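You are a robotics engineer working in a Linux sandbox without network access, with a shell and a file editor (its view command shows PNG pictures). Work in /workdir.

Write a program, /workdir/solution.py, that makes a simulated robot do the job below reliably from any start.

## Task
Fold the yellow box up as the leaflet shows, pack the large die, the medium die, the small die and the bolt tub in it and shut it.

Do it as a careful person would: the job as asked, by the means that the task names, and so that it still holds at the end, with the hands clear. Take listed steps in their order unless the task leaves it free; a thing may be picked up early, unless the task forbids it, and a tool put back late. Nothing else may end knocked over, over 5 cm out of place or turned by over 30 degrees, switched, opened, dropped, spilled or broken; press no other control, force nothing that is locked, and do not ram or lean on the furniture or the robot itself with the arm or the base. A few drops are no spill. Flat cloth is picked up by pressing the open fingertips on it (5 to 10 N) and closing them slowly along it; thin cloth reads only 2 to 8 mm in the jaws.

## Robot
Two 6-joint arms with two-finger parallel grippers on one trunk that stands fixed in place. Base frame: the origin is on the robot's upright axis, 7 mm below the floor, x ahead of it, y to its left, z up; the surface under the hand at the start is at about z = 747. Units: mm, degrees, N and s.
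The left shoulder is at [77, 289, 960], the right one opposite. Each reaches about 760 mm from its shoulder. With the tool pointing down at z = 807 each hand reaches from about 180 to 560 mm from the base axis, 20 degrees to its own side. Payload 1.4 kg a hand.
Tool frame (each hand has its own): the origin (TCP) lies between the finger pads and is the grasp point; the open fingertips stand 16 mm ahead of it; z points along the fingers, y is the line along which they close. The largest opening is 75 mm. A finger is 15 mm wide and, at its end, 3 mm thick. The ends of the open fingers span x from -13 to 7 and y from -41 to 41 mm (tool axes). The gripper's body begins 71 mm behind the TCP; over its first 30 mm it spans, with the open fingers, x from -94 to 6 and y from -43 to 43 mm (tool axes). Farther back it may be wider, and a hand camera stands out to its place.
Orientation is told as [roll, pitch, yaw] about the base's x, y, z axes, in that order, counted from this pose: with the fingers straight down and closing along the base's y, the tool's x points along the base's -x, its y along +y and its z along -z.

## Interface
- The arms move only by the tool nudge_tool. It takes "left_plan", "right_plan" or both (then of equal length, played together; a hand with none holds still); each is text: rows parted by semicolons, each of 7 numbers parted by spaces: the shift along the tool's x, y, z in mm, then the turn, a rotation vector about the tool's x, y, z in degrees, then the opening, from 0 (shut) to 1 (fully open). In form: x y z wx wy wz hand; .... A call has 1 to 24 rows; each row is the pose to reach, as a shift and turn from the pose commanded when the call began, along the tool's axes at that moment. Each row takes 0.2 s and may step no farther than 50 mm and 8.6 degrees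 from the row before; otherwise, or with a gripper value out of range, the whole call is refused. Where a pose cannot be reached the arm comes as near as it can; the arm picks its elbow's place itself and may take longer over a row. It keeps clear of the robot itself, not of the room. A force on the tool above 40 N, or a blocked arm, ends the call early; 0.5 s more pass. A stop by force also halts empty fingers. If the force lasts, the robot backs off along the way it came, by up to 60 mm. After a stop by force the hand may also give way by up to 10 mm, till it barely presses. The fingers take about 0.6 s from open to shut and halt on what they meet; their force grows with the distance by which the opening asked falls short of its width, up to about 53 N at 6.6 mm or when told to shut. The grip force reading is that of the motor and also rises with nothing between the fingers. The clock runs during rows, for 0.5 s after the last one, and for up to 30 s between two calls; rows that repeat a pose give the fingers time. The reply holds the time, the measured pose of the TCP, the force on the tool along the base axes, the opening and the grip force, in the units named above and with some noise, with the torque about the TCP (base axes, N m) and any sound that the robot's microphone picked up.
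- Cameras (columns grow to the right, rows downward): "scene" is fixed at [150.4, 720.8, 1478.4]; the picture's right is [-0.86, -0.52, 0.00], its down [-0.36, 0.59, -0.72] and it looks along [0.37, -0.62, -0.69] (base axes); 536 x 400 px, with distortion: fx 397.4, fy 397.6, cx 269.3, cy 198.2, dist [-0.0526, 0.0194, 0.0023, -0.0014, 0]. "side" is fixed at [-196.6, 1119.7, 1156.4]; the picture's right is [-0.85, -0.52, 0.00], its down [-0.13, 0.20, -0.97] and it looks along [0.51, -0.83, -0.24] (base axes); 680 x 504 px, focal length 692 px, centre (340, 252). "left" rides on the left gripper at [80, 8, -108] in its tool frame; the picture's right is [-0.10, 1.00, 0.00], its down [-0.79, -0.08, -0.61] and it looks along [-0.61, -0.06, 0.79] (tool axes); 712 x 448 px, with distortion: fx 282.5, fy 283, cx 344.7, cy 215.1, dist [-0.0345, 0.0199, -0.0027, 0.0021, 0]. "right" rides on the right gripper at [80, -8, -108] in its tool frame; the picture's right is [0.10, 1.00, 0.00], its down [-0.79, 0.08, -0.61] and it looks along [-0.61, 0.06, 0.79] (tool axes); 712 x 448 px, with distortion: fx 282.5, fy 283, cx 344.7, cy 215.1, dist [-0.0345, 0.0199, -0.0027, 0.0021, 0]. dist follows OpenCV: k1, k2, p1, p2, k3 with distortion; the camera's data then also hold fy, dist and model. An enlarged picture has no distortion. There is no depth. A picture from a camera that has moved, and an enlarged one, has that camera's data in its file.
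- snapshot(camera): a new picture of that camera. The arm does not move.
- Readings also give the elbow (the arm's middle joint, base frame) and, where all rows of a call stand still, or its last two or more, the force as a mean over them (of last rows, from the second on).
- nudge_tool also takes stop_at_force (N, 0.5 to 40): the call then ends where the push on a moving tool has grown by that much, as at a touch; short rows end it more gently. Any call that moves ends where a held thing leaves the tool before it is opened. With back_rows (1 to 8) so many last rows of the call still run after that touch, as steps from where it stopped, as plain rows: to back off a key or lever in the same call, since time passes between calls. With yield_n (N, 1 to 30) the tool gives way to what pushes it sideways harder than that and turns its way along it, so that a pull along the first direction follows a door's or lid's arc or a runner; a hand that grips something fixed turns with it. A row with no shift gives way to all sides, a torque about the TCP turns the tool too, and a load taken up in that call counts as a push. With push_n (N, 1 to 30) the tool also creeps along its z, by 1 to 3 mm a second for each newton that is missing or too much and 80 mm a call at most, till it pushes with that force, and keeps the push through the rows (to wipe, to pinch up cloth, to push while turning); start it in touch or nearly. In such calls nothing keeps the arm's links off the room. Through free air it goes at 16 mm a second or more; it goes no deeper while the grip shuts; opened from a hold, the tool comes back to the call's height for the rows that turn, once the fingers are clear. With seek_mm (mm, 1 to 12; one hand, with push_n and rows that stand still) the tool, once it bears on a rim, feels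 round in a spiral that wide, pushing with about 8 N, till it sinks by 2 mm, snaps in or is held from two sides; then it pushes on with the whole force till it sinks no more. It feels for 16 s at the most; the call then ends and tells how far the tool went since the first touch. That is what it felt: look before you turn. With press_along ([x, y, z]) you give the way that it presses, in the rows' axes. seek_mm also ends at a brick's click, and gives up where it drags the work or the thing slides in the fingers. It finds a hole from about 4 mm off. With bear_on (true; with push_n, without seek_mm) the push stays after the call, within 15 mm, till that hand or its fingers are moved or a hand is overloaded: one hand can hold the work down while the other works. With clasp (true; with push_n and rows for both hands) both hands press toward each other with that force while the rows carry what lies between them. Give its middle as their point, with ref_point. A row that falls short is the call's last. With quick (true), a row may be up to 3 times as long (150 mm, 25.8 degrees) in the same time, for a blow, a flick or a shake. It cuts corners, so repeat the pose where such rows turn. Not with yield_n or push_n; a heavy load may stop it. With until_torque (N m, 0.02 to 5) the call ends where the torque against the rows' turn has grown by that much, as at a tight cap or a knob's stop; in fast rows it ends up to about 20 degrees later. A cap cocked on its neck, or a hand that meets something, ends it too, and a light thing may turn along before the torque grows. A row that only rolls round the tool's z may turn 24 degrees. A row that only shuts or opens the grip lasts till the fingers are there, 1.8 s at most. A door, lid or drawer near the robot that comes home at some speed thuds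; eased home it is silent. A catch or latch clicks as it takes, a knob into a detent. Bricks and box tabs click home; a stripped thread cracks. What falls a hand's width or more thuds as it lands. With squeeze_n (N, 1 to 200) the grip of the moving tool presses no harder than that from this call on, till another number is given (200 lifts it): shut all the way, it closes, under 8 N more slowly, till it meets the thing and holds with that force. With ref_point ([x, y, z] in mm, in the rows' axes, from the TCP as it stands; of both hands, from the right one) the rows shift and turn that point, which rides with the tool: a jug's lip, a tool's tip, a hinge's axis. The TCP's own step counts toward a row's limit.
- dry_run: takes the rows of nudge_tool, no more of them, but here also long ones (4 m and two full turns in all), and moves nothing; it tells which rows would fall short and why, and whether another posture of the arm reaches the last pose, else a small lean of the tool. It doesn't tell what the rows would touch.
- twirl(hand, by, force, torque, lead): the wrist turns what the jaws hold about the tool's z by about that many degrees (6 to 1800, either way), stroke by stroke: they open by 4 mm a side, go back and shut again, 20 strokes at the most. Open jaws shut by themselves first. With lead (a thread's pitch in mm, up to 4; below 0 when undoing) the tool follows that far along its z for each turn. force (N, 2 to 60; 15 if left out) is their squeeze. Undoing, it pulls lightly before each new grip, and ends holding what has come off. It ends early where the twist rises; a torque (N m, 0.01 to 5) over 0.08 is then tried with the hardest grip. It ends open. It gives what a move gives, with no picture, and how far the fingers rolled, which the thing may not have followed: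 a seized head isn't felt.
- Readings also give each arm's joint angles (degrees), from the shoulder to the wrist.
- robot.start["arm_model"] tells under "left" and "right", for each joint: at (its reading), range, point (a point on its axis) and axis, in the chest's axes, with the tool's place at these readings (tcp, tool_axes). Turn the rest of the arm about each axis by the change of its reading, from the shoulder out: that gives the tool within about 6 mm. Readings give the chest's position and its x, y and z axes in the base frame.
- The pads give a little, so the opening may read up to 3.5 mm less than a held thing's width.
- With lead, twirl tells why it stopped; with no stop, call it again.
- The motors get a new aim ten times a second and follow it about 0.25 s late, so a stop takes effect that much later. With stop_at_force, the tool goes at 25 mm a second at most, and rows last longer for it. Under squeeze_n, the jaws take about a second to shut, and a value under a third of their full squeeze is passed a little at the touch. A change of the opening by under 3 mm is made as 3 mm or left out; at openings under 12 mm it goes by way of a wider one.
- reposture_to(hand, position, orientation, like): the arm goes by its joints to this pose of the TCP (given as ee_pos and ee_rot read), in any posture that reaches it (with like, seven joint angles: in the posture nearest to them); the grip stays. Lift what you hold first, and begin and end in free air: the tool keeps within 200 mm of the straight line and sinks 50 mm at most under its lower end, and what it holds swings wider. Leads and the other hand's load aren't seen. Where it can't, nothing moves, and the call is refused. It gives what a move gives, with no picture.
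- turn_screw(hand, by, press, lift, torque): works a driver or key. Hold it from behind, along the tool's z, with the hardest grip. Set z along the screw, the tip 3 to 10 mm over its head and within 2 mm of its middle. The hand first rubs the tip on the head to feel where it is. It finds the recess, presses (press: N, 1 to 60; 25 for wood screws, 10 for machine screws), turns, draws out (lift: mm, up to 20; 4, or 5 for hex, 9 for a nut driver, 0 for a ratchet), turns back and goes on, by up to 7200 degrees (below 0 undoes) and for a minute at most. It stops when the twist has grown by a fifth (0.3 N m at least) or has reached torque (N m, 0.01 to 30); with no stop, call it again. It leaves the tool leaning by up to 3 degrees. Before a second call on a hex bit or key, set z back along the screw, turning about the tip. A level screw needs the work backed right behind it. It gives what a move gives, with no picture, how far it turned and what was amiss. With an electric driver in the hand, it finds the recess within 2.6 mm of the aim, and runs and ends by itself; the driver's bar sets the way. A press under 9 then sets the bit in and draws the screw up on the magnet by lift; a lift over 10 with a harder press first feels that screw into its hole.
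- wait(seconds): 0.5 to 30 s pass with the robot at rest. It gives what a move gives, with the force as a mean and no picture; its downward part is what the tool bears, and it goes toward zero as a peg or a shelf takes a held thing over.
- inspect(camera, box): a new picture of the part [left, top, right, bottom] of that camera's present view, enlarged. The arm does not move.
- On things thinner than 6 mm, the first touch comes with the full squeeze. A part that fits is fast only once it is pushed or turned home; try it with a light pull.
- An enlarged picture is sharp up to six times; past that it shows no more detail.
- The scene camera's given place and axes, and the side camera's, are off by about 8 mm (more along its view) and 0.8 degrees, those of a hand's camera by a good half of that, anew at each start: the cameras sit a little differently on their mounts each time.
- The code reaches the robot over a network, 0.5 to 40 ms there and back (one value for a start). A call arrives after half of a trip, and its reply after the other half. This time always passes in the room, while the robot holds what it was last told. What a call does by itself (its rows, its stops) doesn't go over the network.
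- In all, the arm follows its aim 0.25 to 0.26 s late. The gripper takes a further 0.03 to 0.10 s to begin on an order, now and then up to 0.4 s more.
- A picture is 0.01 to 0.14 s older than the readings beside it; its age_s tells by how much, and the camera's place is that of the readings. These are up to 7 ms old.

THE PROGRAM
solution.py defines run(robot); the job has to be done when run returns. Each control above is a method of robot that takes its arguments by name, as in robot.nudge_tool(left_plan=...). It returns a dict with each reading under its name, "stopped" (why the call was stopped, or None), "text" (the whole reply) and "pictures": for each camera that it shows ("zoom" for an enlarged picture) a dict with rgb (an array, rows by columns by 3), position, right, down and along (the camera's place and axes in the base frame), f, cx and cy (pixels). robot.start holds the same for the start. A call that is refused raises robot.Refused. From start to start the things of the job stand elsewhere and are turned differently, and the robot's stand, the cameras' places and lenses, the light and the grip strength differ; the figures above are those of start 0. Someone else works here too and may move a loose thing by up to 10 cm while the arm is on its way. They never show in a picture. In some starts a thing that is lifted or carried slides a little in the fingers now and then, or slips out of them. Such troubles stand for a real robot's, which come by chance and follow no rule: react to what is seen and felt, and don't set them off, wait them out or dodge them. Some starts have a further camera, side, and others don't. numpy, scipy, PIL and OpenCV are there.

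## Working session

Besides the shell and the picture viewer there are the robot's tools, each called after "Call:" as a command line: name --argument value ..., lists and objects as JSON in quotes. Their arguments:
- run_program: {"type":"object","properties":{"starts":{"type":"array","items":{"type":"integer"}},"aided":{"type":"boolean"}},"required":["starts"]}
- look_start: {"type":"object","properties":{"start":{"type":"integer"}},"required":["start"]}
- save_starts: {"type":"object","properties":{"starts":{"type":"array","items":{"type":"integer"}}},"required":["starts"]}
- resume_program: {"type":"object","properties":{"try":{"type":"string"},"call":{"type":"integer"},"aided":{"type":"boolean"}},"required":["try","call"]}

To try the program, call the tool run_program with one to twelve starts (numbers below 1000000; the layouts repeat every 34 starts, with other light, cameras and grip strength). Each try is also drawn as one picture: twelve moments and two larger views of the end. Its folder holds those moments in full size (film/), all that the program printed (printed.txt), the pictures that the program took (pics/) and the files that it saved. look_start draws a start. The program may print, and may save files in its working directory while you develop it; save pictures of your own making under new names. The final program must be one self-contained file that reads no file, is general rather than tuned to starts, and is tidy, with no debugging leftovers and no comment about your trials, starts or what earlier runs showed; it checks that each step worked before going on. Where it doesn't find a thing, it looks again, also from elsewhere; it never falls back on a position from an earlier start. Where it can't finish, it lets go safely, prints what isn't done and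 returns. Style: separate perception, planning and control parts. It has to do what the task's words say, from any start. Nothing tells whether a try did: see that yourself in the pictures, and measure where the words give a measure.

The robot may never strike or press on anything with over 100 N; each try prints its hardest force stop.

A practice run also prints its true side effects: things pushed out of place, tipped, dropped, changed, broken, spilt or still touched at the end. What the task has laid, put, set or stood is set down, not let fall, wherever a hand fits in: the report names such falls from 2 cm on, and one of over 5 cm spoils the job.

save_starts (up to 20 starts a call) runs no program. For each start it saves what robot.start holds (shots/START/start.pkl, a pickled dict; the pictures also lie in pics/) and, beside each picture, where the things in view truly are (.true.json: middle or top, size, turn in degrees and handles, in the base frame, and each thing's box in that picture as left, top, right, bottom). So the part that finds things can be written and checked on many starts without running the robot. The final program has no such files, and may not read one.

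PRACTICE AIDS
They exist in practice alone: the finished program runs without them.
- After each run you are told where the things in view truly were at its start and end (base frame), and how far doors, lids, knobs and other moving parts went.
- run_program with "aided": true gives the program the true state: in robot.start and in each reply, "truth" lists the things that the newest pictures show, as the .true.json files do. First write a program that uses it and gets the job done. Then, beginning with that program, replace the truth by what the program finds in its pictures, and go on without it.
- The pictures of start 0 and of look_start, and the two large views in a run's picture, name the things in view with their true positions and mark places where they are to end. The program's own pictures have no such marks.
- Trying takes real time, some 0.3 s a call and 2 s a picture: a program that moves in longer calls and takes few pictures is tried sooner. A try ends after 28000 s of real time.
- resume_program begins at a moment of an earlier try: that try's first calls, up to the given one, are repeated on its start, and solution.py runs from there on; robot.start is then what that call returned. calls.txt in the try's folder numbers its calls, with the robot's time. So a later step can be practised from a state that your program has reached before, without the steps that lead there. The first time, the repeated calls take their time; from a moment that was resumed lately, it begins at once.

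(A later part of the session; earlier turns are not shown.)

```bash
cd /workdir && ls runs | tail -60 && cat src/shape.py
```

```text
065_start10
066_start10
067_start10
068_start10
069_start10
070_start10
071_start10
072_start10
073_start10
074_start10
075_start10
076_start10
077_start10
078_start10
079_start10
080_start10
081_start10
082_start10
083_start10
084_start10
085_start10
086_start10
087_start10
088_start10
089_start10
090_start10
091_start10
092_start10
093_start10
094_start10
095_start10
096_start10
097_start10
098_start10
099_start21
099_start26
100_start10
100_start21
100_start26
101_start10
101_start21
101_start26
102_start21
103_start10
103_start2
103_start21
103_start7
104_start10
104_start2
104_start21
104_start7
105_start21
106_start21
107_start21
108_start21
109_start21
110_start21
110_start26
110_start7
111_start21
TRUNK_FRONT, TRUNK_TOP = 183.0, 858.0
FINGER_SECTIONS = ((14.5, -6, 3), (3, -15, 4.5), (-9, -26, 6.5), (-23, -43, 12), (-37, -64, 18), (-52, -90, 24))


def hand_balls(opening, hand):
    """The gripper as balls (x, y, z, radius) in the tool frame."""
    fingers = [(x, s * (opening + thick) / 2, z, thick / 2) for s in (-1, 1) for z, back, thick in FINGER_SECTIONS
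               for x in np.linspace(6 - thick / 2, back + thick / 2, 2 + int(-back / 20))]
    body = [(x, y, -72, 13) for x in (-83, -58, -32, -6) for y in (-28, 0, 28)]
    motor = [(-43, 0, z, 28) for z in (-100, -125, -150, -175)]
    camera = [(x, 0, -125, 8) for x in (0, 25, 50)] + [(80, 8 if hand == "left" else -8, -120, 17)]
    return np.array(fingers + body + motor + camera, float)


def arm_balls(arm, q, opening, as_read=False):
    """Centres and radii of the balls that fill an arm: where it truly is, or where its motors read it to be."""
    chain = arm.chain
    F = chain.frames(q if as_read else q + arm.offset)
    shoulder, elbow, wrist, swivel = (turned(F[i][..., :3, :3], chain.points[i]) + F[i][..., :3, 3] for i in (1, 2, 3, 4))
    links = [swivel, (swivel + wrist) / 2, wrist] + [wrist + (elbow - wrist) * s for s in np.linspace(0.15, 1, 7)]
    links += [elbow + (shoulder - elbow) * s for s in np.linspace(0.2, 1, 5)]
    hand, T = hand_balls(opening, arm.hand), F[-1] @ chain.tool
    centres = hand[:, :3] @ np.swapaxes(T[..., :3, :3], -1, -2) + T[..., None, :3, 3]
    return np.concatenate([centres, np.stack(links, -2)], -2), np.r_[hand[:, 3], 47, 44, 55, [45] * 12]


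def trunk_clearance(balls):
    centres, radii = balls
    return (np.maximum(centres[..., 0] - TRUNK_FRONT, centres[..., 2] - TRUNK_TOP) - radii).min(-1)


def clearance(balls, others):
    """Least gap between each posture's balls and all the other balls."""
    (a, ra), (b, rb) = balls, others
    b, rb = b.reshape(-1, 3).astype(np.float32), np.broadcast_to(rb, b.shape[:-1]).ravel().astype(np.float32)
    a = a.astype(np.float32)
    squared = (a * a).sum(-1)[..., None] - 2 * a @ b.T + (b * b).sum(-1)
    return ((np.sqrt(np.abs(squared)) - rb).min(-1) - ra).min(-1)


def arm_clearance(arm, q, opening, other, other_q, other_opening):
    """Gap between postures of one arm and all given postures of the other, both truly and as the robot reckons it."""
    return np.minimum(*(clearance(arm_balls(arm, q, opening, as_read), arm_balls(other, other_q, other_opening, as_read))
                        for as_read in (False, True)))


class Room:
    """A map of the table and of what stands on it, other than the box."""
    CELL = 6.0
    CORNER = np.array([0.0, -720.0])
    CELLS = np.stack(np.meshgrid(np.arange(170), np.arange(260), indexing="ij"), -1) * CELL + CORNER

    def __init__(self, level, table, fixtures):
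        self.level, self.items = level, []
        self.inset = (distance_transform_edt(table) - distance_transform_edt(~table)) * self.CELL
        free = fixtures[..., None] <= np.arange(70) * self.CELL
        free[0, 0] = False
        self.field = ((distance_transform_edt(free) - 0.5) * self.CELL).astype(np.float32)

    def cells_of(self, points):
        cells = np.rint((points - np.r_[self.CORNER, self.level][:points.shape[-1]]) / self.CELL).astype(int)
        return tuple(np.moveaxis(np.clip(cells, 0, np.array(self.field.shape[:points.shape[-1]]) - 1), -1, 0))

    def distance(self, points, without=None):
        """From points to the nearest thing on the table."""
        least = self.field[self.cells_of(points)]
        for item in self.items:
            if item is not without and item.place is not None:
                x, y, z = np.moveaxis(points - item.place, -1, 0)
                least = np.minimum(least, np.maximum(np.hypot(x, y) - item.radius, z - item.height))
        return least

    def support(self, points):
        """How far inside the table's edge these points lie."""
        return self.inset[self.cells_of(points[..., :2])]

    def clearance(self, balls, without=None):
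        return (self.distance(balls[0], without) - balls[1]).min(-1)

    def places(self, inset):
        """Points of the table at least so far inside its edge."""
        cells = self.CELLS[(self.inset > inset) & (self.CELLS[..., 0] > TRUNK_FRONT + 20)]
        return np.c_[cells, np.full(len(cells), self.level)]
```

```bash
cd /workdir && cat src/blank.py && cat src/ctl.py
```

```text
CARD = 3.0


def mirrored(half):
    return half + [(-x, y) for x, y in reversed(half)]


def blank_panels():
    """name -> (parent, point on the crease, axis that folds it up, outline), all in the flat blank."""
    panels = {
        "floor": (None, (0, 0), (1, 0), mirrored([(86.5, -71.5), (86.5, 71.5)])),
        "front": ("floor", (0, -71.5), (-1, 0), mirrored([(88, -119.6), (88, -71.5)])),
        "top": ("front", (0, -119.6), (-1, 0), mirrored([(84, -126.4), (84, -119.6)])),
        "inner": ("top", (0, -126.4), (-1, 0), mirrored([(29.5, -172.7), (32, -175.6), (62.5, -175.6), (65, -172.7),
                                                          (81.1, -172.7), (84, -126.4)])),
        "back": ("floor", (0, 71.5), (1, 0), mirrored([(86.5, 71.5), (86.5, 119.6)])),
        "lid": ("back", (0, 119.6), (1, 0), mirrored([(82.8, 119.6), (82.8, 252.7)])),
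        "flap": ("lid", (0, 252.7), (1, 0), mirrored([(77.7, 252.7), (65.6, 292.7)])),
    }
    one_side = {
        "side": ("floor", (86.5, 0), (0, -1), [(86.5, -68.1), (134.7, -68.1), (134.7, 68.1), (86.5, 68.1)]),
        "front_ear": ("side", (0, -68.1), (-1, 0), [(89.5, -128.3), (122.8, -128.3), (132.8, -108.2), (132.8, -68.1),
                                                    (89.5, -68.1)]),
        "back_ear": ("side", (0, 68.1), (1, 0), [(89.5, 68.1), (132.8, 68.1), (132.8, 103.9), (122.7, 123.9),
                                                 (89.5, 123.9)]),
        "wing": ("lid", (82, 0), (0, -1), [(82, 125.5), (90.1, 127.7), (99.2, 133.8), (110.2, 147.3), (122.1, 169.7),
                                           (122.1, 230.8), (82, 246.4)]),
    }
    for label, s in (("near_", -1), ("far_", 1)):
        for name, (parent, (x, y), (ax, ay), outline) in one_side.items():
            panels[label + name] = (label + parent if parent == "side" else parent, (s * x, y), (ax, s * ay),
                                    [(s * a, b) for a, b in outline][::s])
    return panels


PANELS = blank_panels()
NAMES = list(PANELS)
SLOTS = [[(a, -67.3), (a, -62.8), (b, -62.8), (b, -67.3)] for a, b in ((29, 66), (-66, -29))]


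def panel_poses(folds):
    """For each panel, what carries its points from the flat blank to where they are at these fold angles."""
    poses = {}
    for name, (parent, point, axis, _) in PANELS.items():
        R, p = rot([*axis, 0], folds.get(name, 0.0)), np.array([*point, CARD / 2])
        poses[name] = (poses[parent] if parent else np.eye(4)) @ pose(R, p - R @ p)
    return poses


def panel_map():
    """Which panel covers each half millimetre of the flat blank, counted from 1."""
    labels = np.zeros((1000, 600), np.uint8)
    for number, panel in enumerate(PANELS.values(), 1):
        cv2.fillPoly(labels, [np.rint((np.array(panel[3]) + [150, 190]) * 32).astype(np.int32)], number, shift=4)
    return labels


PANEL_MAP = panel_map()


def panel_at(points):
    """Index of the panel at points of the flat blank; -1 beside it."""
    cells = np.clip(np.rint((points + [150, 190]) * 2), 0, [599, 999]).astype(int)
    return PANEL_MAP[cells[..., 1], cells[..., 0]].astype(int) - 1


def rims(step=3.5):
    """Points along the panels' rims: their panel, the panel beyond them, their place and their outward normal."""
    outlines = list(enumerate(np.array(panel[3]) for panel in PANELS.values())) + [(0, np.array(slot)) for slot in SLOTS]
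    found = []
    for k, (index, outline) in enumerate(outlines):
        for a, b in zip(outline, np.roll(outline, -1, 0)):
            length = np.linalg.norm(b - a)
            normal = np.array([b[1] - a[1], a[0] - b[0]]) / length
            for p in a + np.outer(np.arange(2, length - 1.9, step) / length, b - a) if length > 7 else []:
                found.append((index, panel_at(p + normal) if k < len(PANELS) else -1, [*p, CARD / 2], [*normal, 0]))
    return [np.array(column) for column in zip(*found)]


RIM_PANEL, RIM_BEYOND, RIM_POINT, RIM_NORMAL = rims()


def lineage(name):
    return [name] + lineage(PANELS[name][0]) if name else []


def carried_by(*creases):
    """The panels that move when these creases fold."""
    return [name for name in PANELS if set(creases) & set(lineage(name))]


def panel_points(step=6.0):
    """Points that cover each panel of the flat blank."""
    points = {}
    for name, (_, _, _, outline) in PANELS.items():
        outline = np.array(outline, np.float32)
        xs, ys = (np.linspace(a, b, int((b - a) / step) + 2) for a, b in zip(outline.min(0), outline.max(0)))
        points[name] = np.array([(x, y, CARD / 2) for x in xs for y in ys
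                                 if cv2.pointPolygonTest(outline, (float(x), float(y)), True) > -1])
    return points


PANEL_POINTS = panel_points()


class Box:
    """Where the box lies, and the angle of each crease. Its x runs from the near to the far side, its y to the lid."""

    def __init__(self, T, folds=None):
        self.pose, self.folds = T, {**dict.fromkeys(PANELS, 0.0), **(folds or {})}
        self.folds["roll"] = self.folds["top"] + self.folds["inner"]
        self.panels = {name: T @ P for name, P in panel_poses(self.folds).items()}

    def folded(self, folds):
        return Box(self.pose, {**self.folds, **folds})

    def moved(self, T):
        return Box(T, self.folds)

    def points(self, without=()):
        return np.vstack([apply(T, PANEL_POINTS[name]) for name, T in self.panels.items() if name not in without])

    def clearance(self, balls, without=()):
        """From balls to the parts of the box that stand up."""
        points = self.points(without)
        points = np.vstack([points[points[:, 2] > self.pose[2, 3] + 8], np.zeros(3)])
        return (np.minimum(cKDTree(points).query(balls[0], distance_upper_bound=120)[0], 120) - balls[1]).min(-1)
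FRICTION_LAG = np.array([0.42, 1.45, 0.9, 1.35, 0.95, 1.05])
STIFFNESS = np.array([75.0, 75.0, 75.0, 13.0, 13.0, 10.0])
WRIST_DELAY = np.array([0, 0, 0, 0.45, 0.45, 0.45])


class Hindered(Exception):
    """A move could not be made or was stopped; it may be tried again."""


class GiveUp(Exception):
    """The job cannot be finished."""


class Step:
    """A waypoint: tool pose, jaw width (None keeps it), and the force (N) that a point of the tool exerts."""

    def __init__(self, T, width=None, force=(0, 0, 0), speed=None, at=TIP):
        torque = np.cross(T[:3, :3] @ (at - TIP) / 1000, force)
        self.T, self.width, self.load, self.speed = T, width, np.r_[force, torque].astype(float), speed


class Arm:
    """One arm: its calibration, where it is, and where it has been told to be."""

    def __init__(self, start, hand):
        self.hand, self.side = hand, 1 if hand == "left" else -1
        self.chain = Chain(start, hand)
        self.chain.low[2] = 21.0
        self.offset = np.zeros(6)
        self.base, self.flange = np.eye(4), np.eye(4)
        self.mount = self.stated_mount = inv(read_pose(start, hand)) @ View(start["pictures"][hand]).pose
        self.lag, self.bias, self.lead = FRICTION_LAG.copy(), np.zeros(6), np.zeros(6)
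        self.grip, self.load = 1.0, np.zeros(6)
        self.read(start)
        self.q_aim, self.q_cmd, self.anchored = self.q.copy(), None, False

    def read(self, reply):
        self.q = self.chain.ik(read_pose(reply, self.hand))
        self.opening = reply[self.hand + "_opening"]
        self.force, self.torque = np.array(reply[self.hand + "_wrist_force"]), np.array(reply[self.hand + "_torque"])

    def pose_at(self, q):
        return self.base @ self.chain.fk(q + self.offset) @ self.flange

    @property
    def pose(self):
        return self.pose_at(self.q)

    @property
    def aim(self):
        return self.pose_at(self.q_aim)

    def angles(self, T):
        """Motor angles for true tool poses."""
        return self.chain.ik(inv(self.base) @ T @ inv(self.flange)) - self.offset

    def slack(self, q):
        """Degrees left to the nearest joint limit."""
        return np.minimum(q - self.chain.low, self.chain.high - q).min(-1)

    def solve(self, T, q=None, margin=2.5):
        """Motor angles within the limits for a true tool pose, and by how much they miss it."""
        q = np.clip(self.angles(T), self.chain.low + margin, self.chain.high - margin)
        distance, angle = gap(self.pose_at(q), T)
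        return q, distance + 3 * angle

    def give(self, q, load):
        """How far (degrees) the soft joints give way under a load at the fingertips."""
        T, J = self.chain.fk_jacobian(q)
        torque = load[3:] + np.cross(T[:3, :3] @ TIP / 1000, load[:3])
        return np.degrees((J[:3].T @ load[:3] / 1000 + J[3:].T @ torque) / STIFFNESS)

    def command(self, q, load, ahead):
        """The motor command that, friction and load allowed for, takes the arm on to q."""
        self.lead = np.clip(self.lead + (q - self.q_aim) / 0.15, -1, 1)
        self.q_aim, self.load = q, load
        q = q + ahead + self.bias + self.lag * self.lead + self.give(q, load)
        return np.clip(q, self.chain.low + 0.3, self.chain.high - 0.3)


class Rig:
    """Both arms, moved together along paths of true tool poses."""

    def __init__(self, robot):
        self.robot = robot
        self.left, self.right = self.arms = Arm(robot.start, "left"), Arm(robot.start, "right")
        self.reply, self.heard = robot.start, ""

    def take(self, reply):
        for arm in self.arms:
            arm.read(reply)
        self.reply = reply
        self.heard += str(reply.get("heard") or "")
        return reply

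    def anchor(self, arm, q=None):
        """Commands an absolute pose, so that the command is known exactly."""
        q = arm.q if q is None else q
        T = arm.chain.fk(q)
        angles = Rotation.from_matrix(T[:3, :3] @ TOOL_DOWN).as_euler("xyz", degrees=True)
        self.take(self.robot.reposture_to(hand=arm.hand, position=[float(v) for v in T[:3, 3]],
                                          orientation=[float(v) for v in angles]))
        arm.q_cmd, arm.q_aim, arm.lead, arm.anchored = q.copy(), arm.q.copy(), np.zeros(6), True

    def send(self, rows, **options):
        """Plays rows of (motor command, opening) for each arm, in as few calls as can be."""
        rows = {arm: list(steps) for arm, steps in rows.items()}
        while any(rows.values()):
            origins = {arm: arm.chain.fk(arm.q_cmd) for arm in rows}
            plans, played = {arm: [] for arm in rows}, []
            previous = {arm: arm.q_cmd for arm in rows}
            for k in range(len(next(iter(rows.values())))):
                gaps = [gap(arm.chain.fk(previous[arm]), arm.chain.fk(steps[k][0])) for arm, steps in rows.items()]
                parts = int(max(max(d / 45, a / 8) for d, a in gaps)) + 1
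                if len(played) + parts > 24:
                    break
                played += [k] * parts
                for arm, steps in rows.items():
                    for i in range(1, parts + 1):
                        D = inv(origins[arm]) @ arm.chain.fk(previous[arm] + (steps[k][0] - previous[arm]) * i / parts)
                        numbers = [*D[:3, 3], *np.degrees(rotvec(D[:3, :3])), steps[k][1]]
                        plans[arm].append(" ".join("%.3f" % v for v in numbers))
                    previous[arm] = steps[k][0]
            reply = self.take(self.robot.nudge_tool(**{arm.hand + "_plan": ";".join(p) for arm, p in plans.items()}, **options))
            stopped = reply["stopped"] or ""
            row = re.search(r"row (\d+)", stopped)
            last = played[min(int(row.group(1)), len(played)) - 1] if row else played[-1]
            for arm, steps in rows.items():
                arm.q_cmd, arm.grip = steps[last]
            rows = {arm: steps[last + (not stopped):] for arm, steps in rows.items()}
            if stopped:
                count = max(map(len, rows.values()))
                rows = {arm: rows.get(arm, [(arm.q_cmd, arm.grip)] * count) for arm in self.arms}
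            self.heed(reply)

    def heed(self, reply):
        """Keeps the commands in step with a call that was stopped or fell short; only the jaws' slip alarm is passed over."""
        stopped = reply["stopped"]
        halted = stopped and "left the tool" not in stopped
        shortfalls = [0.0]
        for arm in self.arms:
            for key in reply:
                if key.startswith(arm.hand) and "out of reach" in key:
                    arm.anchored = False
                    shortfalls += map(float, re.findall(r"short by ([\d.]+)", str(reply[key])))
            if stopped:
                arm.q_cmd, arm.anchored = arm.q.copy(), False
            if halted:
                arm.q_aim, arm.load = arm.q.copy(), np.zeros(6)
        if halted or max(shortfalls) > 15:
            raise Hindered(stopped or "a pose is out of reach")

    def go(self, paths, speed=100.0, **options):
        """Moves each arm through its waypoints; the arms reach waypoints of the same number together."""
        paths = {arm: [s if isinstance(s, Step) else Step(s) for s in (path if isinstance(path, list) else [path])]
                 for arm, path in paths.items()}
        targets = {arm: [] for arm in paths}
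        last = {arm: (arm.aim, arm.q_aim, arm.grip, arm.load) for arm in paths}
        for k in range(max(map(len, paths.values()))):
            goals = {arm: path[min(k, len(path) - 1)] for arm, path in paths.items()}
            gaps = [(*gap(last[arm][0], goal.T), np.linalg.norm((goal.load - last[arm][3])[:3])) for arm, goal in goals.items()]
            pace = min(goal.speed or speed for goal in goals.values())
            swing = max(np.abs(arm.solve(goal.T)[0] - last[arm][1])[:4].max() for arm, goal in goals.items())
            count = int(np.ceil(max(max(d / min(0.2 * pace, 32), max(a, swing) / min(0.06 * pace, 6.5), f / 4, 0.1) for d, a, f in gaps)))
            for arm, goal in goals.items():
                T, q, grip, load = last[arm]
                new_grip = grip if goal.width is None else float(np.clip(goal.width / JAWS, 0, 1))
                for s in np.arange(1, count + 1) / count:
                    q, miss = arm.solve(blend(T, goal.T, s), q)
                    if miss > 6:
                        raise Hindered(f"{arm.hand} hand misses {goal.T[:3, 3].round()} by {miss:.0f} at {q.round()}")
                    targets[arm].append((q, grip + s * (new_grip - grip), load + s * (goal.load - load)))
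                last[arm] = (goal.T, q, new_grip, goal.load)
        self.play(targets, **options)

    def play(self, targets, **options):
        """Plays rows of (motor angles, opening, load), with the sluggish wrist joints led a little."""
        rows = {}
        for arm, steps in targets.items():
            steps = steps + steps[-1:]
            angles = np.array([arm.q_aim] + [step[0] for step in steps + steps[-1:]])
            ahead = (angles[2:] - angles[:-2]) / 2 * WRIST_DELAY
            rows[arm] = [(arm.command(q, load, lead), grip) for (q, grip, load), lead in zip(steps, ahead)]
        self.send(rows, **options)

    def settle(self, *arms, tolerance=1.2, rounds=4):
        """Corrects what friction has left between the arms' aims and their readings."""
        for corrected in range(rounds):
            rows = {}
            for arm in arms:
                distance, angle = gap(arm.pose @ pose(p=TIP), arm.aim @ pose(p=TIP))
                if corrected and distance > 9:
                    raise Hindered(f"something is in the {arm.hand} hand's way")
                if distance > tolerance or angle > 0.8 * tolerance:
                    error = arm.q_aim - arm.q
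                    lead = np.where(np.abs(error) > [0.08, 0.1, 0.12, 0.2, 0.2, 0.4], np.sign(error), 0)
                    pull = (arm.q_cmd - arm.q) * lead
                    step = 0.75 * error * np.abs(lead) + lead * np.maximum(0.72 * arm.lag - pull, 0)
                    arm.lead = np.where(lead == 0, arm.lead, lead)
                    rows[arm] = [(np.clip(arm.q_cmd + step, arm.chain.low + 0.3, arm.chain.high - 0.3), arm.grip)] * 2
            if not rows:
                return
            self.send(rows)

    def set_grip(self, grips, **options):
        self.send({arm: [(arm.q_cmd, grip)] for arm, grip in grips.items()}, **options)
```

```bash
cd /workdir && grep -n "^def run" -A70 runs/073_start10/solution.py | head -110; echo ------; grep -n "^def run" -A50 runs/074_start10/solution.py | head -70; cat runs/073_start10/printed.txt | head -40; cat runs/074_start10/printed.txt | head -30
```

```text
1012:def run(robot):
1013-    rig,L,a=begin(robot)
1014-    try:
1015-        B,F=see('start'); f=-1
1016-        H,point,P,show=roll_front(a,f,-8)
1017-        def C(w,phi=90,d=10,**k):
1018-            u,n=un(phi); return Step(hand_at(H,d*u+3.4*n,phi-90,f),w,**k)
1019-        def zoom(t):
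1020-            pic(None,(-55,-63,25),60,'scene'); print(t,a.opening,rig.reply['right_finger_force'],'lean %.0f'%lean_of(a,H),[KEEP['F'][n] for n in('front','top','inner','near_side','far_side','near_front_ear','far_front_ear')])
1021-        rig.go({a:[C(0,70)]*2},30); zoom('out'); print(rig.reply['text'])
1022-        for w in (9,11,13):
1023-            rig.go({a:[C(w,70)]*3},30); zoom(w)
1024-        rig.go({a:[C(0,70)]*4},30); zoom('shut')
1025-        for phi in (80,88,94,100):
1026-            rig.go({a:[C(0,phi)]*2},30); zoom(phi)
1027-        print(rig.reply['text'][-300:])
1028-        for w in (9,13,30):
1029-            rig.go({a:[C(w,90)]*3},30); zoom(w)
1030-        X.R.wait(seconds=10); zoom('wait')
1031-    finally: X.R.save()
------
1012:def run(robot):
1013-    rig,L,a=begin(robot)
1014-    try:
1015-        B,F=see('start'); f=-1
1016-        H,point,P,show=roll_front(a,f,-8)
1017-        def zoom(t):
1018-            pic(None,(0,-63,35),70,'scene'); print(t,st(a,H),[KEEP['F'][n] for n in('front','top','inner','near_side','far_side')])
1019-        rig.go({a:up(a,70)})
1020-        C=lambda z,fz=0,x=-6:Step(hand_at(H,(x,z),0,f),0,force=(0,0,-fz))
1021-        rig.go({a:[C(70),C(60)]},40); rig.settle(a); zoom('above')
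1022-        for fz in (5,12,20,30):
1023-            rig.go({a:[C(52,fz)]},20); zoom(fz)
1024-        rig.go({a:[C(52),C(70)]},40); zoom('off')
1025-        X.R.wait(seconds=10); zoom('wait')
1026-    finally: X.R.save()
start #228 box 388 101 yaw 12.0 tilt 0 inner=110 top=70 front=90 nfe=90 nbe=4 ns=90 fs=90 fbe=76 ffe=90
out 16.3 56.1 lean -14 [89.4, 60.1, 111.3, 90.2, 89.9, 89.6, 89.5]
t: 356.0
left_ee_pos: [381.7, 162.5, 745.9]
left_ee_rot: [-14.6, -39.6, -67.1]
left_wrist_force: [0.7, 1.9, 25.1]
left_torque: [-0.03, 0.06, 0.06]
left_opening: 0.0
left_finger_force: 39.0
left_joint angles: [9.8, 36.2, 0.0, 120.9, 13.7, 49.0, -59.1]
left_elbow: [233.0, 269.9, 1173.1]
right_ee_pos: [396.6, 45.1, 759.2]
right_ee_rot: [18.5, -5.3, 14.1]
right_wrist_force: [3.0, 13.6, 0.5]
right_torque: [-2.69, -0.61, -0.3]
right_opening: 16.3
right_finger_force: 56.1
right_joint angles: [38.5, 56.8, 0.0, 73.2, 37.4, 75.4, 25.2]
right_elbow: [248.0, -150.0, 1103.9]
right joints allow a turn about the tool's z of: [90.0, -140.0]
chest position: [-0.3, 0.2, 960.0]
chest axes: [[1.0, 0.0, 0.0004], [0.0, 1.0, -0.0002], [-0.0004, 0.0002, 1.0]]
9 16.6 56.1 lean -14 [89.4, 59.9, 111.4, 90.2, 89.9, 89.6, 89.5]
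11 17.4 38.4 lean -15 [89.4, 58.9, 111.4, 90.2, 89.9, 89.6, 89.5]
13 17.8 35.8 lean -16 [89.4, 58.3, 111.5, 90.2, 89.9, 89.6, 89.5]
shut 17.8 56.0 lean -16 [89.3, 58.6, 111.4, 90.2, 89.9, 89.6, 89.5]
80 10.7 37.5 lean -7 [89.7, 69.7, 108.8, 90.2, 89.9, 89.6, 89.5]
88 8.5 55.7 lean -0 [90.0, 73.4, 106.9, 90.2, 89.9, 89.6, 89.5]
94 8.5 56.0 lean 4 [90.4, 74.8, 105.5, 90.2, 89.9, 89.9, 89.5]
100 10.7 56.0 lean 10 [90.6, 74.7, 105.6, 89.7, 89.4, 90.0, 89.5]
right_finger_force: 56.0
right_joint angles: [44.8, 79.5, 0.0, 24.5, 76.6, 96.1, 31.7]
right_elbow: [258.0, -103.0, 1007.9]
right joints allow a turn about the tool's z of: [80.0, -10.0]
chest position: [-0.4, -0.3, 960.0]
chest axes: [[1.0, 0.0, 0.0005], [0.0, 1.0, 0.0003], [-0.0005, -0.0003, 1.0]]
9 8.5 55.9 lean 1 [90.3, 72.6, 107.7, 89.6, 89.2, 89.8, 89.5]
13 13.3 0.0 lean 0 [89.7, 72.8, 105.9, 89.5, 89.2, 89.6, 89.5]
30 30.3 0.1 lean 0 [89.7, 73.0, 105.8, 89.5, 89.2, 89.6, 89.5]
wait 30.3 0.1 lean 0 [89.7, 73.5, 105.3, 89.4, 89.2, 89.6, 89.5]
start #255 box 389 99 yaw 12.2 tilt 0 inner=105 top=74 front=90 nfe=90 nbe=4 ns=89 fs=89 fbe=76 ffe=90
above r tip [-5.8 -1.7 59.9] dev [ 0.2 -1.7 -0.1] op 0.0 ff 43 F [-4.3  7.9  0.2] [89.7, 73.8, 105.1, 89.4, 89.1]
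  [263] heard click, click
5 r tip [-4.4 -4.6 49. ] dev [ 1.6 -4.5 -3. ] op 0.0 ff 43 F [-3.7  4.6  9.9] [89.5, 80.7, 98.3, 89.4, 89.1]
12 r tip [-3.8 -4.7 46.8] dev [ 2.2 -4.7 -5.2] op 0.0 ff 44 F [-1.3  0.6 13.4] [89.5, 80.7, 98.3, 89.4, 89.1]
20 r tip [-4.3 -6.  44.3] dev [ 1.7 -6.  -7.7] op 0.0 ff 43 F [ 0.8 -2.5 22.4] [89.4, 82.1, 97.0, 89.4, 89.1]
30 r tip [ -3.1 -10.   36. ] dev [  2.9 -10.  -16. ] op 0.0 ff 43 F [-2.2  1.3 29.7] [89.4, 89.0, 90.1, 89.4, 89.1]
off r tip [-2.8 -2.8 65.8] dev [ 3.2 -2.8 -4.2] op 0.0 ff 43 F [ 0.3  0.  -2.3] [89.4, 89.3, 89.9, 89.4, 89.2]
wait r tip [-2.8 -2.8 65.8] dev [ 3.2 -2.8 -4.2] op 0.0 ff 43 F [ 0.3  0.  -2.3] [89.4, 89.3, 89.9, 89.4, 89.2]
```

```bash
cd /workdir && python3 tmp/lg.py 111 | cut -c1-230 | head -50; cat tmp/hooks.py; cat tmp/mk.py; cat tmp/x1.py
```

```text
== 111_start21 
  examined#494 ns=81 nfe=86 nbe=91 fs=84 ffe=79 fbe=92
#494 front r:
   upright#508 tip [  2.4 -41.7  88. ] dev [ 2.4 12.3  3.4] op 23.8  0,1
#514 front r:
   upright#524 tip [  1.5 -49.7  88.1] dev [1.5 4.3 3.6] op 24.0 front=63 top=56 inner=11 fs=81 ffe=84 fbe=92 29,32
#530 roll r:
   up#543 tip [ -1.  -78.6  75.5] dev [-1.   1.8 -5. ] op 63.8 front=90 top=43 inner=5 nfe=96 ffe=96
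   level#545 tip [ -1.9 -68.5  52. ] dev [-1.9 -4.7 -2. ] op 63.8 front=91 top=52 inner=43 ns=84 nfe=98 fs=84 ffe=98
   rolling#547 tip [ -2.7 -58.7   3.4] dev [ -2.7   2.3 -25. ] op 41.8 front=87 top=76 inner=67 ns=88 nfe=89 fs=88 ffe=89
   rolled#550 tip [ -2.5 -60.1   4.2] dev [ -2.5   1.5 -18.2] op 27.5 front=89 top=75 inner=82 ns=88 nfe=90 fs=88 ffe=90
   pinched#552 tip [  1.4 -68.6   7.5] dev [ 1.4 -0.5 -8.1] op 8.4 front=90 top=70 inner=110 ns=88 nfe=90 fs=88 ffe=90
   rocked#555 tip [  0.5 -69.    6.2] dev [ 0.5 -0.9 -9.3] op 8.4 front=90 top=70 inner=110 ns=88 nfe=90 fs=88 ffe=90
   released#557 tip [ -1.2 -74.2  63.2] dev [-1.2 -6.1 -9.4] op 29.9 front=58 top=44 inner=68 ns=84 fs=86 ffe=85
   pressed#564 tip [ -4.6 -67.8  46.1] dev [-4.6 -1.3 -6.5] op 0.0 front=54 top=46 inner=76 ns=90 nfe=89 fs=90 ffe=88
   pressed#566 tip [ -6.6 -70.2  39.1] dev [ -6.6  -3.7 -13.5] op 0.0 front=54 top=46 inner=76 ns=90 nfe=89 fs=90 ffe=88 27,153 [#571 front=50(seen 27) top=41(seen 13) inner=63(seen 140)]
#572 roll r:
   up#585 tip [ -1.8 -74.9  46.1] dev [-1.8 -8.6 -0.7] op 62.9 front=83 top=45 inner=67 ns=92 nfe=118 ffe=89 fbe=92
   level#587 tip [ -1.4 -73.4  46.2] dev [-1.4 -0.7 16.4] op 62.7 front=84 top=45 inner=67 ns=92 nfe=118 ffe=89 fbe=92
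   rolling#589 tip [ -2.9 -62.2  44.1] dev [-2.9 -1.2 15.8] op 41.8 front=84 inner=68 ns=92 nfe=118 ffe=89 fbe=92 32,18 [#594 ag0.62 front=52(seen 32) top=41(seen 18) inner=63(seen 0)]
#595 roll r:
   up#604 tip [ -1.4 -74.8  46. ] dev [-1.4 -8.6 -0.8] op 64.2 front=82 top=45 inner=68 ns=92 nfe=117 ffe=89 fbe=92
   level#606 tip [ -0.8 -73.5  46.2] dev [-0.8 -0.8 16.4] op 64.0 front=83 top=45 inner=68 ns=92 nfe=118 ffe=89 fbe=92
   rolling#608 tip [ -2.4 -61.2  44. ] dev [-2.3 -0.2 15.7] op 41.4 front=84 inner=68 ns=92 nfe=118 ffe=89 fbe=92 34,17 [#613 ag0.62 front=52(seen 34) top=41(seen 11) inner=63(seen 5)]
PRINT #614 Not done: the roll does not fold
END #620 t=1179 wall 1048
# ---------------- dev hooks
from copy import deepcopy
import pickle,time,base64,zlib,traceback
np.set_printoptions(precision=1,suppress=True,linewidth=200)
TN={'left side':'near_side','right side':'far_side','left front ear':'near_front_ear','left back ear':'near_back_ear','right front ear':'far_front_ear','right back ear':'far_back_ear','front wall':'front','wall top':'top','inner wall':'inner','back wall':'back','lid':'lid','left lid wing':'near_wing','right lid wing':'far_wing','lid flap':'flap'}
SHORT={'near_side':'ns','far_side':'fs','near_front_ear':'nfe','near_back_ear':'nbe','far_front_ear':'ffe','far_back_ear':'fbe','near_wing':'nw','far_wing':'fw'}
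class D: n=0; t=0; truth={}; fresh=set(); M=np.eye(4); out=[]; obs=[]; states={}; calls=[]; t0=time.time(); pics=0
def log(*a): D.out.append(' '.join(str(x) for x in a)); open('dev.txt','w').write('\n'.join(D.out)+'\n')
_print=print
def print(*a): log('PRINT #%d'%D.n,*a); _print(*[str(x)[:110] for x in a])
class Rec:
    def __init__(s,robot): s.r=robot; s.start=robot.start; s.Refused=robot.Refused; s.take(robot.start)
    def take(s,r):
        for t in r.get('truth',[]): n=t['name'].replace('yellow box ',''); n=TN.get(n,n); D.truth[n]=t; D.fresh.add(n)
        D.t=r.get('t',D.t)
    def __getattr__(s,n):
        f=getattr(s.r,n)
        def g(**k):
            D.n+=1; r=f(**k)
            if r.get('pictures'):
                s.take(r)
                for p in r['pictures'].values(): p['number']=D.pics; D.pics+=1
            D.t=r.get('t',D.t); D.calls.append((D.n,n,{k:v for k,v in r.items() if k not in('pictures','text')}))
            if r.get('heard') or r.get('stopped'): log('   [%d]'%D.n,r.get('heard') or '',(r.get('stopped') or '')[:70])
            return r
        return g
_vi=View.__init__
def _vinit(s,p): _vi(s,p); s.number=p.get('number')
View.__init__=_vinit
def vdata(v): return dict(number=v.number,pose=v.pose.copy(),spread=v.spread,hidden=zlib.compress(v.hidden.tobytes()))
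def true_box():
    b=D.truth['yellow box']; c=b['centre']
    B=D.M@level_pose(c[0],c[1],0,b['yaw']); B[2,3]=D.level
    return Box(B,{n:t['now'] for n,t in D.truth.items() if 'now' in t and n in PANELS})
def wrap(owner,name):
    def deco(f):
        old=getattr(owner,name) if owner else globals()[name]
        new=lambda *a,**k:f(old,*a,**k)
        setattr(owner,name,new) if owner else globals().__setitem__(name,new)
    return deco
def fs(F,names): return ' '.join('%s=%.0f'%(SHORT.get(n,n),F[n]) for n in names)
@wrap(None,'track_box')
def _(old,box,views,loose):
    rec=dict(n=D.n,pose=box.pose,folds=box.folds,loose=loose,views=[vdata(v) for v in views]); D.obs.append(rec)
    b=old(box,views,loose); s='  see#%d (%.0f,%.0f,%.0f) %s agree %.2f/%d'%(D.n,*b.pose[:2,3],yaw_of(b.pose),fs(b.folds,['roll' if n=='top' else n for n in loose]),*agreement(b,views))
    if gap(b.pose,box.pose)[0]>4 or gap(b.pose,box.pose)[1]>2: s+=' moved %.0f/%.0f'%gap(b.pose,box.pose)
    if D.truth:
        t=true_box(); rec.update(true_pose=t.pose,true_folds=t.folds,fresh=set(D.fresh))
        bad=[n for n in NAMES[1:] if n in D.fresh and abs(t.folds[m:='roll' if n in('top','inner') else n]-b.folds[m])>4]
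        if bad: s+=' TRUE '+fs(t.folds,bad)+' SEEN '+fs(b.folds,bad)
        if CHEAT: b=b.folded({n:t.folds[n] for n in bad})
        if 'yellow box' in D.fresh and (gap(t.pose,b.pose)[0]>3.5 or gap(t.pose,b.pose)[1]>1.5):
            s+=' POSE OFF %.1f/%.1f'%gap(t.pose,b.pose)
            if CHEAT: b=b.moved(t.pose)
        if D.truth['yellow box'].get('tilt'): s+=' tilt %s'%D.truth['yellow box']['tilt']
    log(s); return b
@wrap(None,'review_folds')
def _(old,box,views):
    D.obs[-1]['review']=True; b=old(box,views); c=[n for n in NAMES if abs(b.folds[n]-box.folds[n])>4]
    log('  examined#%d'%D.n,fs(b.folds,[n for n in NAMES if abs(b.folds[n])>3]),*(['WAS',fs(box.folds,c)] if c else [])); return box if CHEAT else b
@wrap(Bench,'examine')
def _(old,self,*a,**k): D.fresh.clear(); return old(self,*a,**k)
@wrap(Rig,'settle')
def _(old,self,*arms,**k):
    a=arms[0]; E=[]; dist=lambda:E.append(round(float(gap(a.pose@pose(p=TIP),a.aim@pose(p=TIP))[0]),1)); dist(); send=self.send
    self.send=lambda *x,**y:(send(*x,**y),dist())
    try: old(self,*arms,**k)
    finally:
        del self.send
        if max(E[1:]+[0])>5.5: log('   settle#%d'%D.n,a.hand[0],E)
@wrap(Bench,'observe')
def _(old,self,*a,**k): D.fresh.clear(); return old(self,*a,**k)
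def _note(self,tag,arm):
    s='   %s#%d tip %s dev %s op %.1f'%(tag,D.n,tip_of(inv(self.box.pose)@arm.pose),tip_of(inv(self.box.pose)@arm.pose)-tip_of(inv(self.box.pose)@arm.aim),arm.opening)
    if D.truth and NOTES:
        D.fresh.clear(); self.eyes.from_room(list(self.eyes.corrections)[-1],self.box.points()); F=true_box().folds
        s+=' '+fs(F,[n for n in NAMES if n in D.fresh and abs(F[n]-self.box.folds[n])>2])
    log(s)
Bench.note=_note
@wrap(None,'calibrate_arms')
def _(old,*a): r=old(*a); D.res=r[1]; return r
@wrap(None,'calibrate_mount')
def _(old,arm,v): r=old(arm,v); log('mount',arm.hand,r,arm.mount[:3,3]-arm.stated_mount[:3,3]); return r
def checkpoint(b):
    room=(D.room,[i.__dict__ for i in b.room.items])
    D.states[D.n]=zlib.compress(pickle.dumps(dict(arms=[dict(a.__dict__,chain=None) for a in b.rig.arms],room=room,box=(b.box.pose,b.box.folds),rests=b.rests,corr=b.eyes.corrections,M=D.M,truth=D.truth,start=D.start,n=D.n,left=D.left)))
@wrap(Room,'__init__')
def _(old,r,*a): D.room=a; old(r,*a)
@wrap(None,'map_room')
def _(old,views,box):
    D.obs.append(dict(survey=[vdata(v) for v in views],pose=box.pose,truth=deepcopy(D.truth))); D.level=box.pose[2,3]
    if D.truth: D.M=np.eye(4); D.M=box.pose@inv(true_box().pose)
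    return old(views,box)
def ierr(i,p): return '%.0f'%np.linalg.norm(apply(D.M,D.truth[i.name]['centre'])[:2]-p[:2])+('T%s'%D.truth[i.name]['tilt'] if D.truth[i.name].get('tilt',0)>5 else '') if i.name in D.truth else '(%.0f,%.0f)'%tuple(p[:2])
@wrap(None,'find_items')
def _(old,items,places,views,box):
    D.finding=True; r=old(items,places,views,box); D.finding=False
    D.obs.append(dict(n=D.n,items=[i.name for i in items],views=[vdata(v) for v in views],pose=box.pose,folds=box.folds,truth=deepcopy(D.truth)))
    log('   find#%d'%D.n,len(views),[i.name[0]+ierr(i,p) for i,p in r.items()]); return r
@wrap(None,'pinpoint')
def _(old,i,near,views,box):
    r=old(i,near,views,box)
    if not getattr(D,'finding',0):
        D.obs.append(dict(n=D.n,items=[i.name],near=near,views=[vdata(v) for v in views],pose=box.pose,folds=box.folds,truth=deepcopy(D.truth)))
        log('   spot#%d %s shift %s like %.2f err'%(D.n,i.name,(r[0]-near)[:2],r[1]),ierr(i,r[0]))
    return r
@wrap(Bench,'survey')
def _(old,b):
    if STATE:
        for a,d in zip(b.rig.arms,STATE['arms']): d.pop('chain'); a.__dict__.update(d)
        r=STATE['room']
        if isinstance(r,dict): r=((r['level'],r['inset']>0,r['fixtures']),[dict(place=np.r_[d['place'],r['level']]) for d in r['items']])
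        b.room=Room(*r[0]); b.room.items=[Item(n) for n in ITEM_PROFILES]
        for i,d in zip(b.room.items,r[1]): i.place=d['place']
        b.box=Box(*STATE['box']); b.rests=STATE['rests']; b.eyes.corrections=STATE['corr']; D.M=STATE['M']; D.level=b.room.level
        b.observe(); return
    old(b)
    log('survey #%d t=%.0f wall %.0f'%(D.n,D.t,time.time()-D.t0),len(D.res),'rms',np.sqrt(((D.res*[1.5,1.5,1.5,.35,.35,.35])**2).mean(0)),list(b.eyes.corrections),b.box.pose[:3,3],'%.0f'%yaw_of(b.box.pose))
@wrap(None,'fold_next')
def _(old,b,stage,later):
    if STATE and STATE.get('left',99)<len(later): return True
    D.left=len(later); checkpoint(b)
    if any(t.label==STOP for t in stage): raise SystemError('dev stop')
    return old(b,stage,later)
for _n in('pack_next','shut_next'):
    @wrap(None,_n)
    def _(old,b,_n=_n):
        if STATE and STATE.get('left',99)==-2 and _n[0]=='p': return True
        D.left=-1-(_n[0]=='s'); checkpoint(b); log('#%d t=%.0f %s -'%(D.n,D.t,_n[:4]))
        if STOP==_n[:4]: raise SystemError('dev stop')
        return old(b)
@wrap(None,'perform')
def _(old,b,task,way,pin):
    h=getattr(way,'hinge',None)
    log('#%d t=%.0f/%.0f %s %s'%(D.n,D.t,time.time()-D.t0,task.label,way.arm.hand[0]),(h.along,h.flip,h.slant) if h else (way.flip,way.lead,way.goal),'' if pin is None else 'pin %s tilt %.0f'%(tip_of(pin)[:2],np.degrees(np.arccos(-pin[2,2]))))
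    return old(b,task,way,pin)
@wrap(None,'relocate')
def _(old,b,way,T): log('#%d t=%.0f %s %s to (%.0f,%.0f,%.0f)'%(D.n,D.t,'carry' if way.grips else 'drag',way.arm.hand[0],*T[:2,3],yaw_of(T))); return old(b,way,T)
@wrap(None,'run')
def _(old,robot):
    global STATE
    R=Rec(robot); STATE=BLOB and pickle.loads(zlib.decompress(base64.b64decode(BLOB[min(BLOB,key=lambda k:abs(k[0]-robot.start['t']) if 't' in robot.start else min(abs(x-sum(p['position'])) for x in k[1] for p in robot.start['pictures'].values()))] if len(BLOB)>1 else [*BLOB.values()][0])))
    if STATE:
        R.start=deepcopy(STATE['start']); D.n=STATE['n']; D.truth=STATE['truth'] if CHEAT else {}
        for p in R.start['pictures'].values(): p['rgb']=np.zeros(p['rgb'],np.uint8)
    D.start=dict(R.start,pictures={c:dict(p,rgb=p['rgb'].shape) for c,p in R.start['pictures'].items()})
    try: old(R)
    except SystemError: pass
    except Exception: log(traceback.format_exc()[-900:]); _print('CRASH',traceback.format_exc()[-300:])
    finally:
        log('END #%d t=%.0f wall %.0f'%(D.n,D.t,time.time()-D.t0)); pickle.dump(dict(obs=D.obs,states=D.states,calls=D.calls,M=D.M),open('dev.pkl','wb'))
"""mk.py [final] [run=NNN call=N] [STOP=label CHEAT=0 NOTES=0] [extra=file]: builds solution.py from src (+ dev hooks)."""
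import sys,pickle,base64,glob,os
os.chdir('/workdir'); o=dict(a.split('=') for a in sys.argv[1:] if '=' in a)
s='\n\n'.join(open(f'src/{p}.py').read() for p in open('src/ORDER').read().split())
if 'final' not in sys.argv:
    blob=None
    if 'at' in o:
        blob={}
        for x in o['at'].split(','):
            r,n=x.split(':'); d=pickle.load(open(f'runs/{r}/dev.pkl','rb'))
            import zlib; P=pickle.loads(zlib.decompress(d['states'][int(n)]))['start']['pictures']
            blob[([c[2]['t'] for c in d['calls'] if c[0]<=int(n) and 't' in c[2]]+[0])[-1 if int(n)<d['calls'][0][0] else -2],tuple(float(sum(p['position'])) for p in P.values())]=base64.b64encode(d['states'][int(n)])
    s+='\n\nBLOB=%r\nSTOP=%r\nCHEAT=%s\nNOTES=%s\n'%(blob,o.get('STOP'),o.get('CHEAT',1),o.get('NOTES',1))+open('tmp/hooks.py').read()
    if 'extra' in o: s+=open('tmp/'+o['extra']).read()
compile(s,'s','exec'); open('solution.py','w').write(s); print(len(s.splitlines()),'lines')

def crease_front(bench, way):
    rig, arm, hinge = bench.rig, way.arm, way.hinge.on(bench.box)
    reach=101.2
    def nt(tag):
        p,l=hinge.place_of(arm,1); D.fresh.clear(); bench.eyes.from_room(list(bench.eyes.corrections)[-1],bench.box.points()); F=true_box().folds
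        log('  ',tag,p,'%.0f'%l,(hinge.frame[:3,:3].T@arm.force)[[0,2]],fs(F,['front','top','inner']),'front' in D.fresh)
    for lean,P in ((-9,13),(-18,13)):
        def at_rim(angle, off=(0, 0), push=0.0, lift=0.0):
            return hinge.step(reach*ray(angle)+off-[0,1.5], lean, 24, 1, lift * ray(angle + 90) - push * ray(angle))
        bench.travel(arm, at_rim(0, (10, 35)).T, 24)
        rig.go({arm: at_rim(0, (10, 8))})
        rig.go({arm: [at_rim(0, (10, 0)),at_rim(0, (7, 0), 0, -6), at_rim(0, push=P, lift=-6), at_rim(0, push=P, lift=-12)]}, 25)
        nt('rim')
        for a in (0,3,6,10,15,20,26,32):
            rig.go({arm: at_rim(a,push=P,lift=min(a/8,2.5))},50); nt(a)
        if true_box().folds['front']>8: break
    raise SystemError
```

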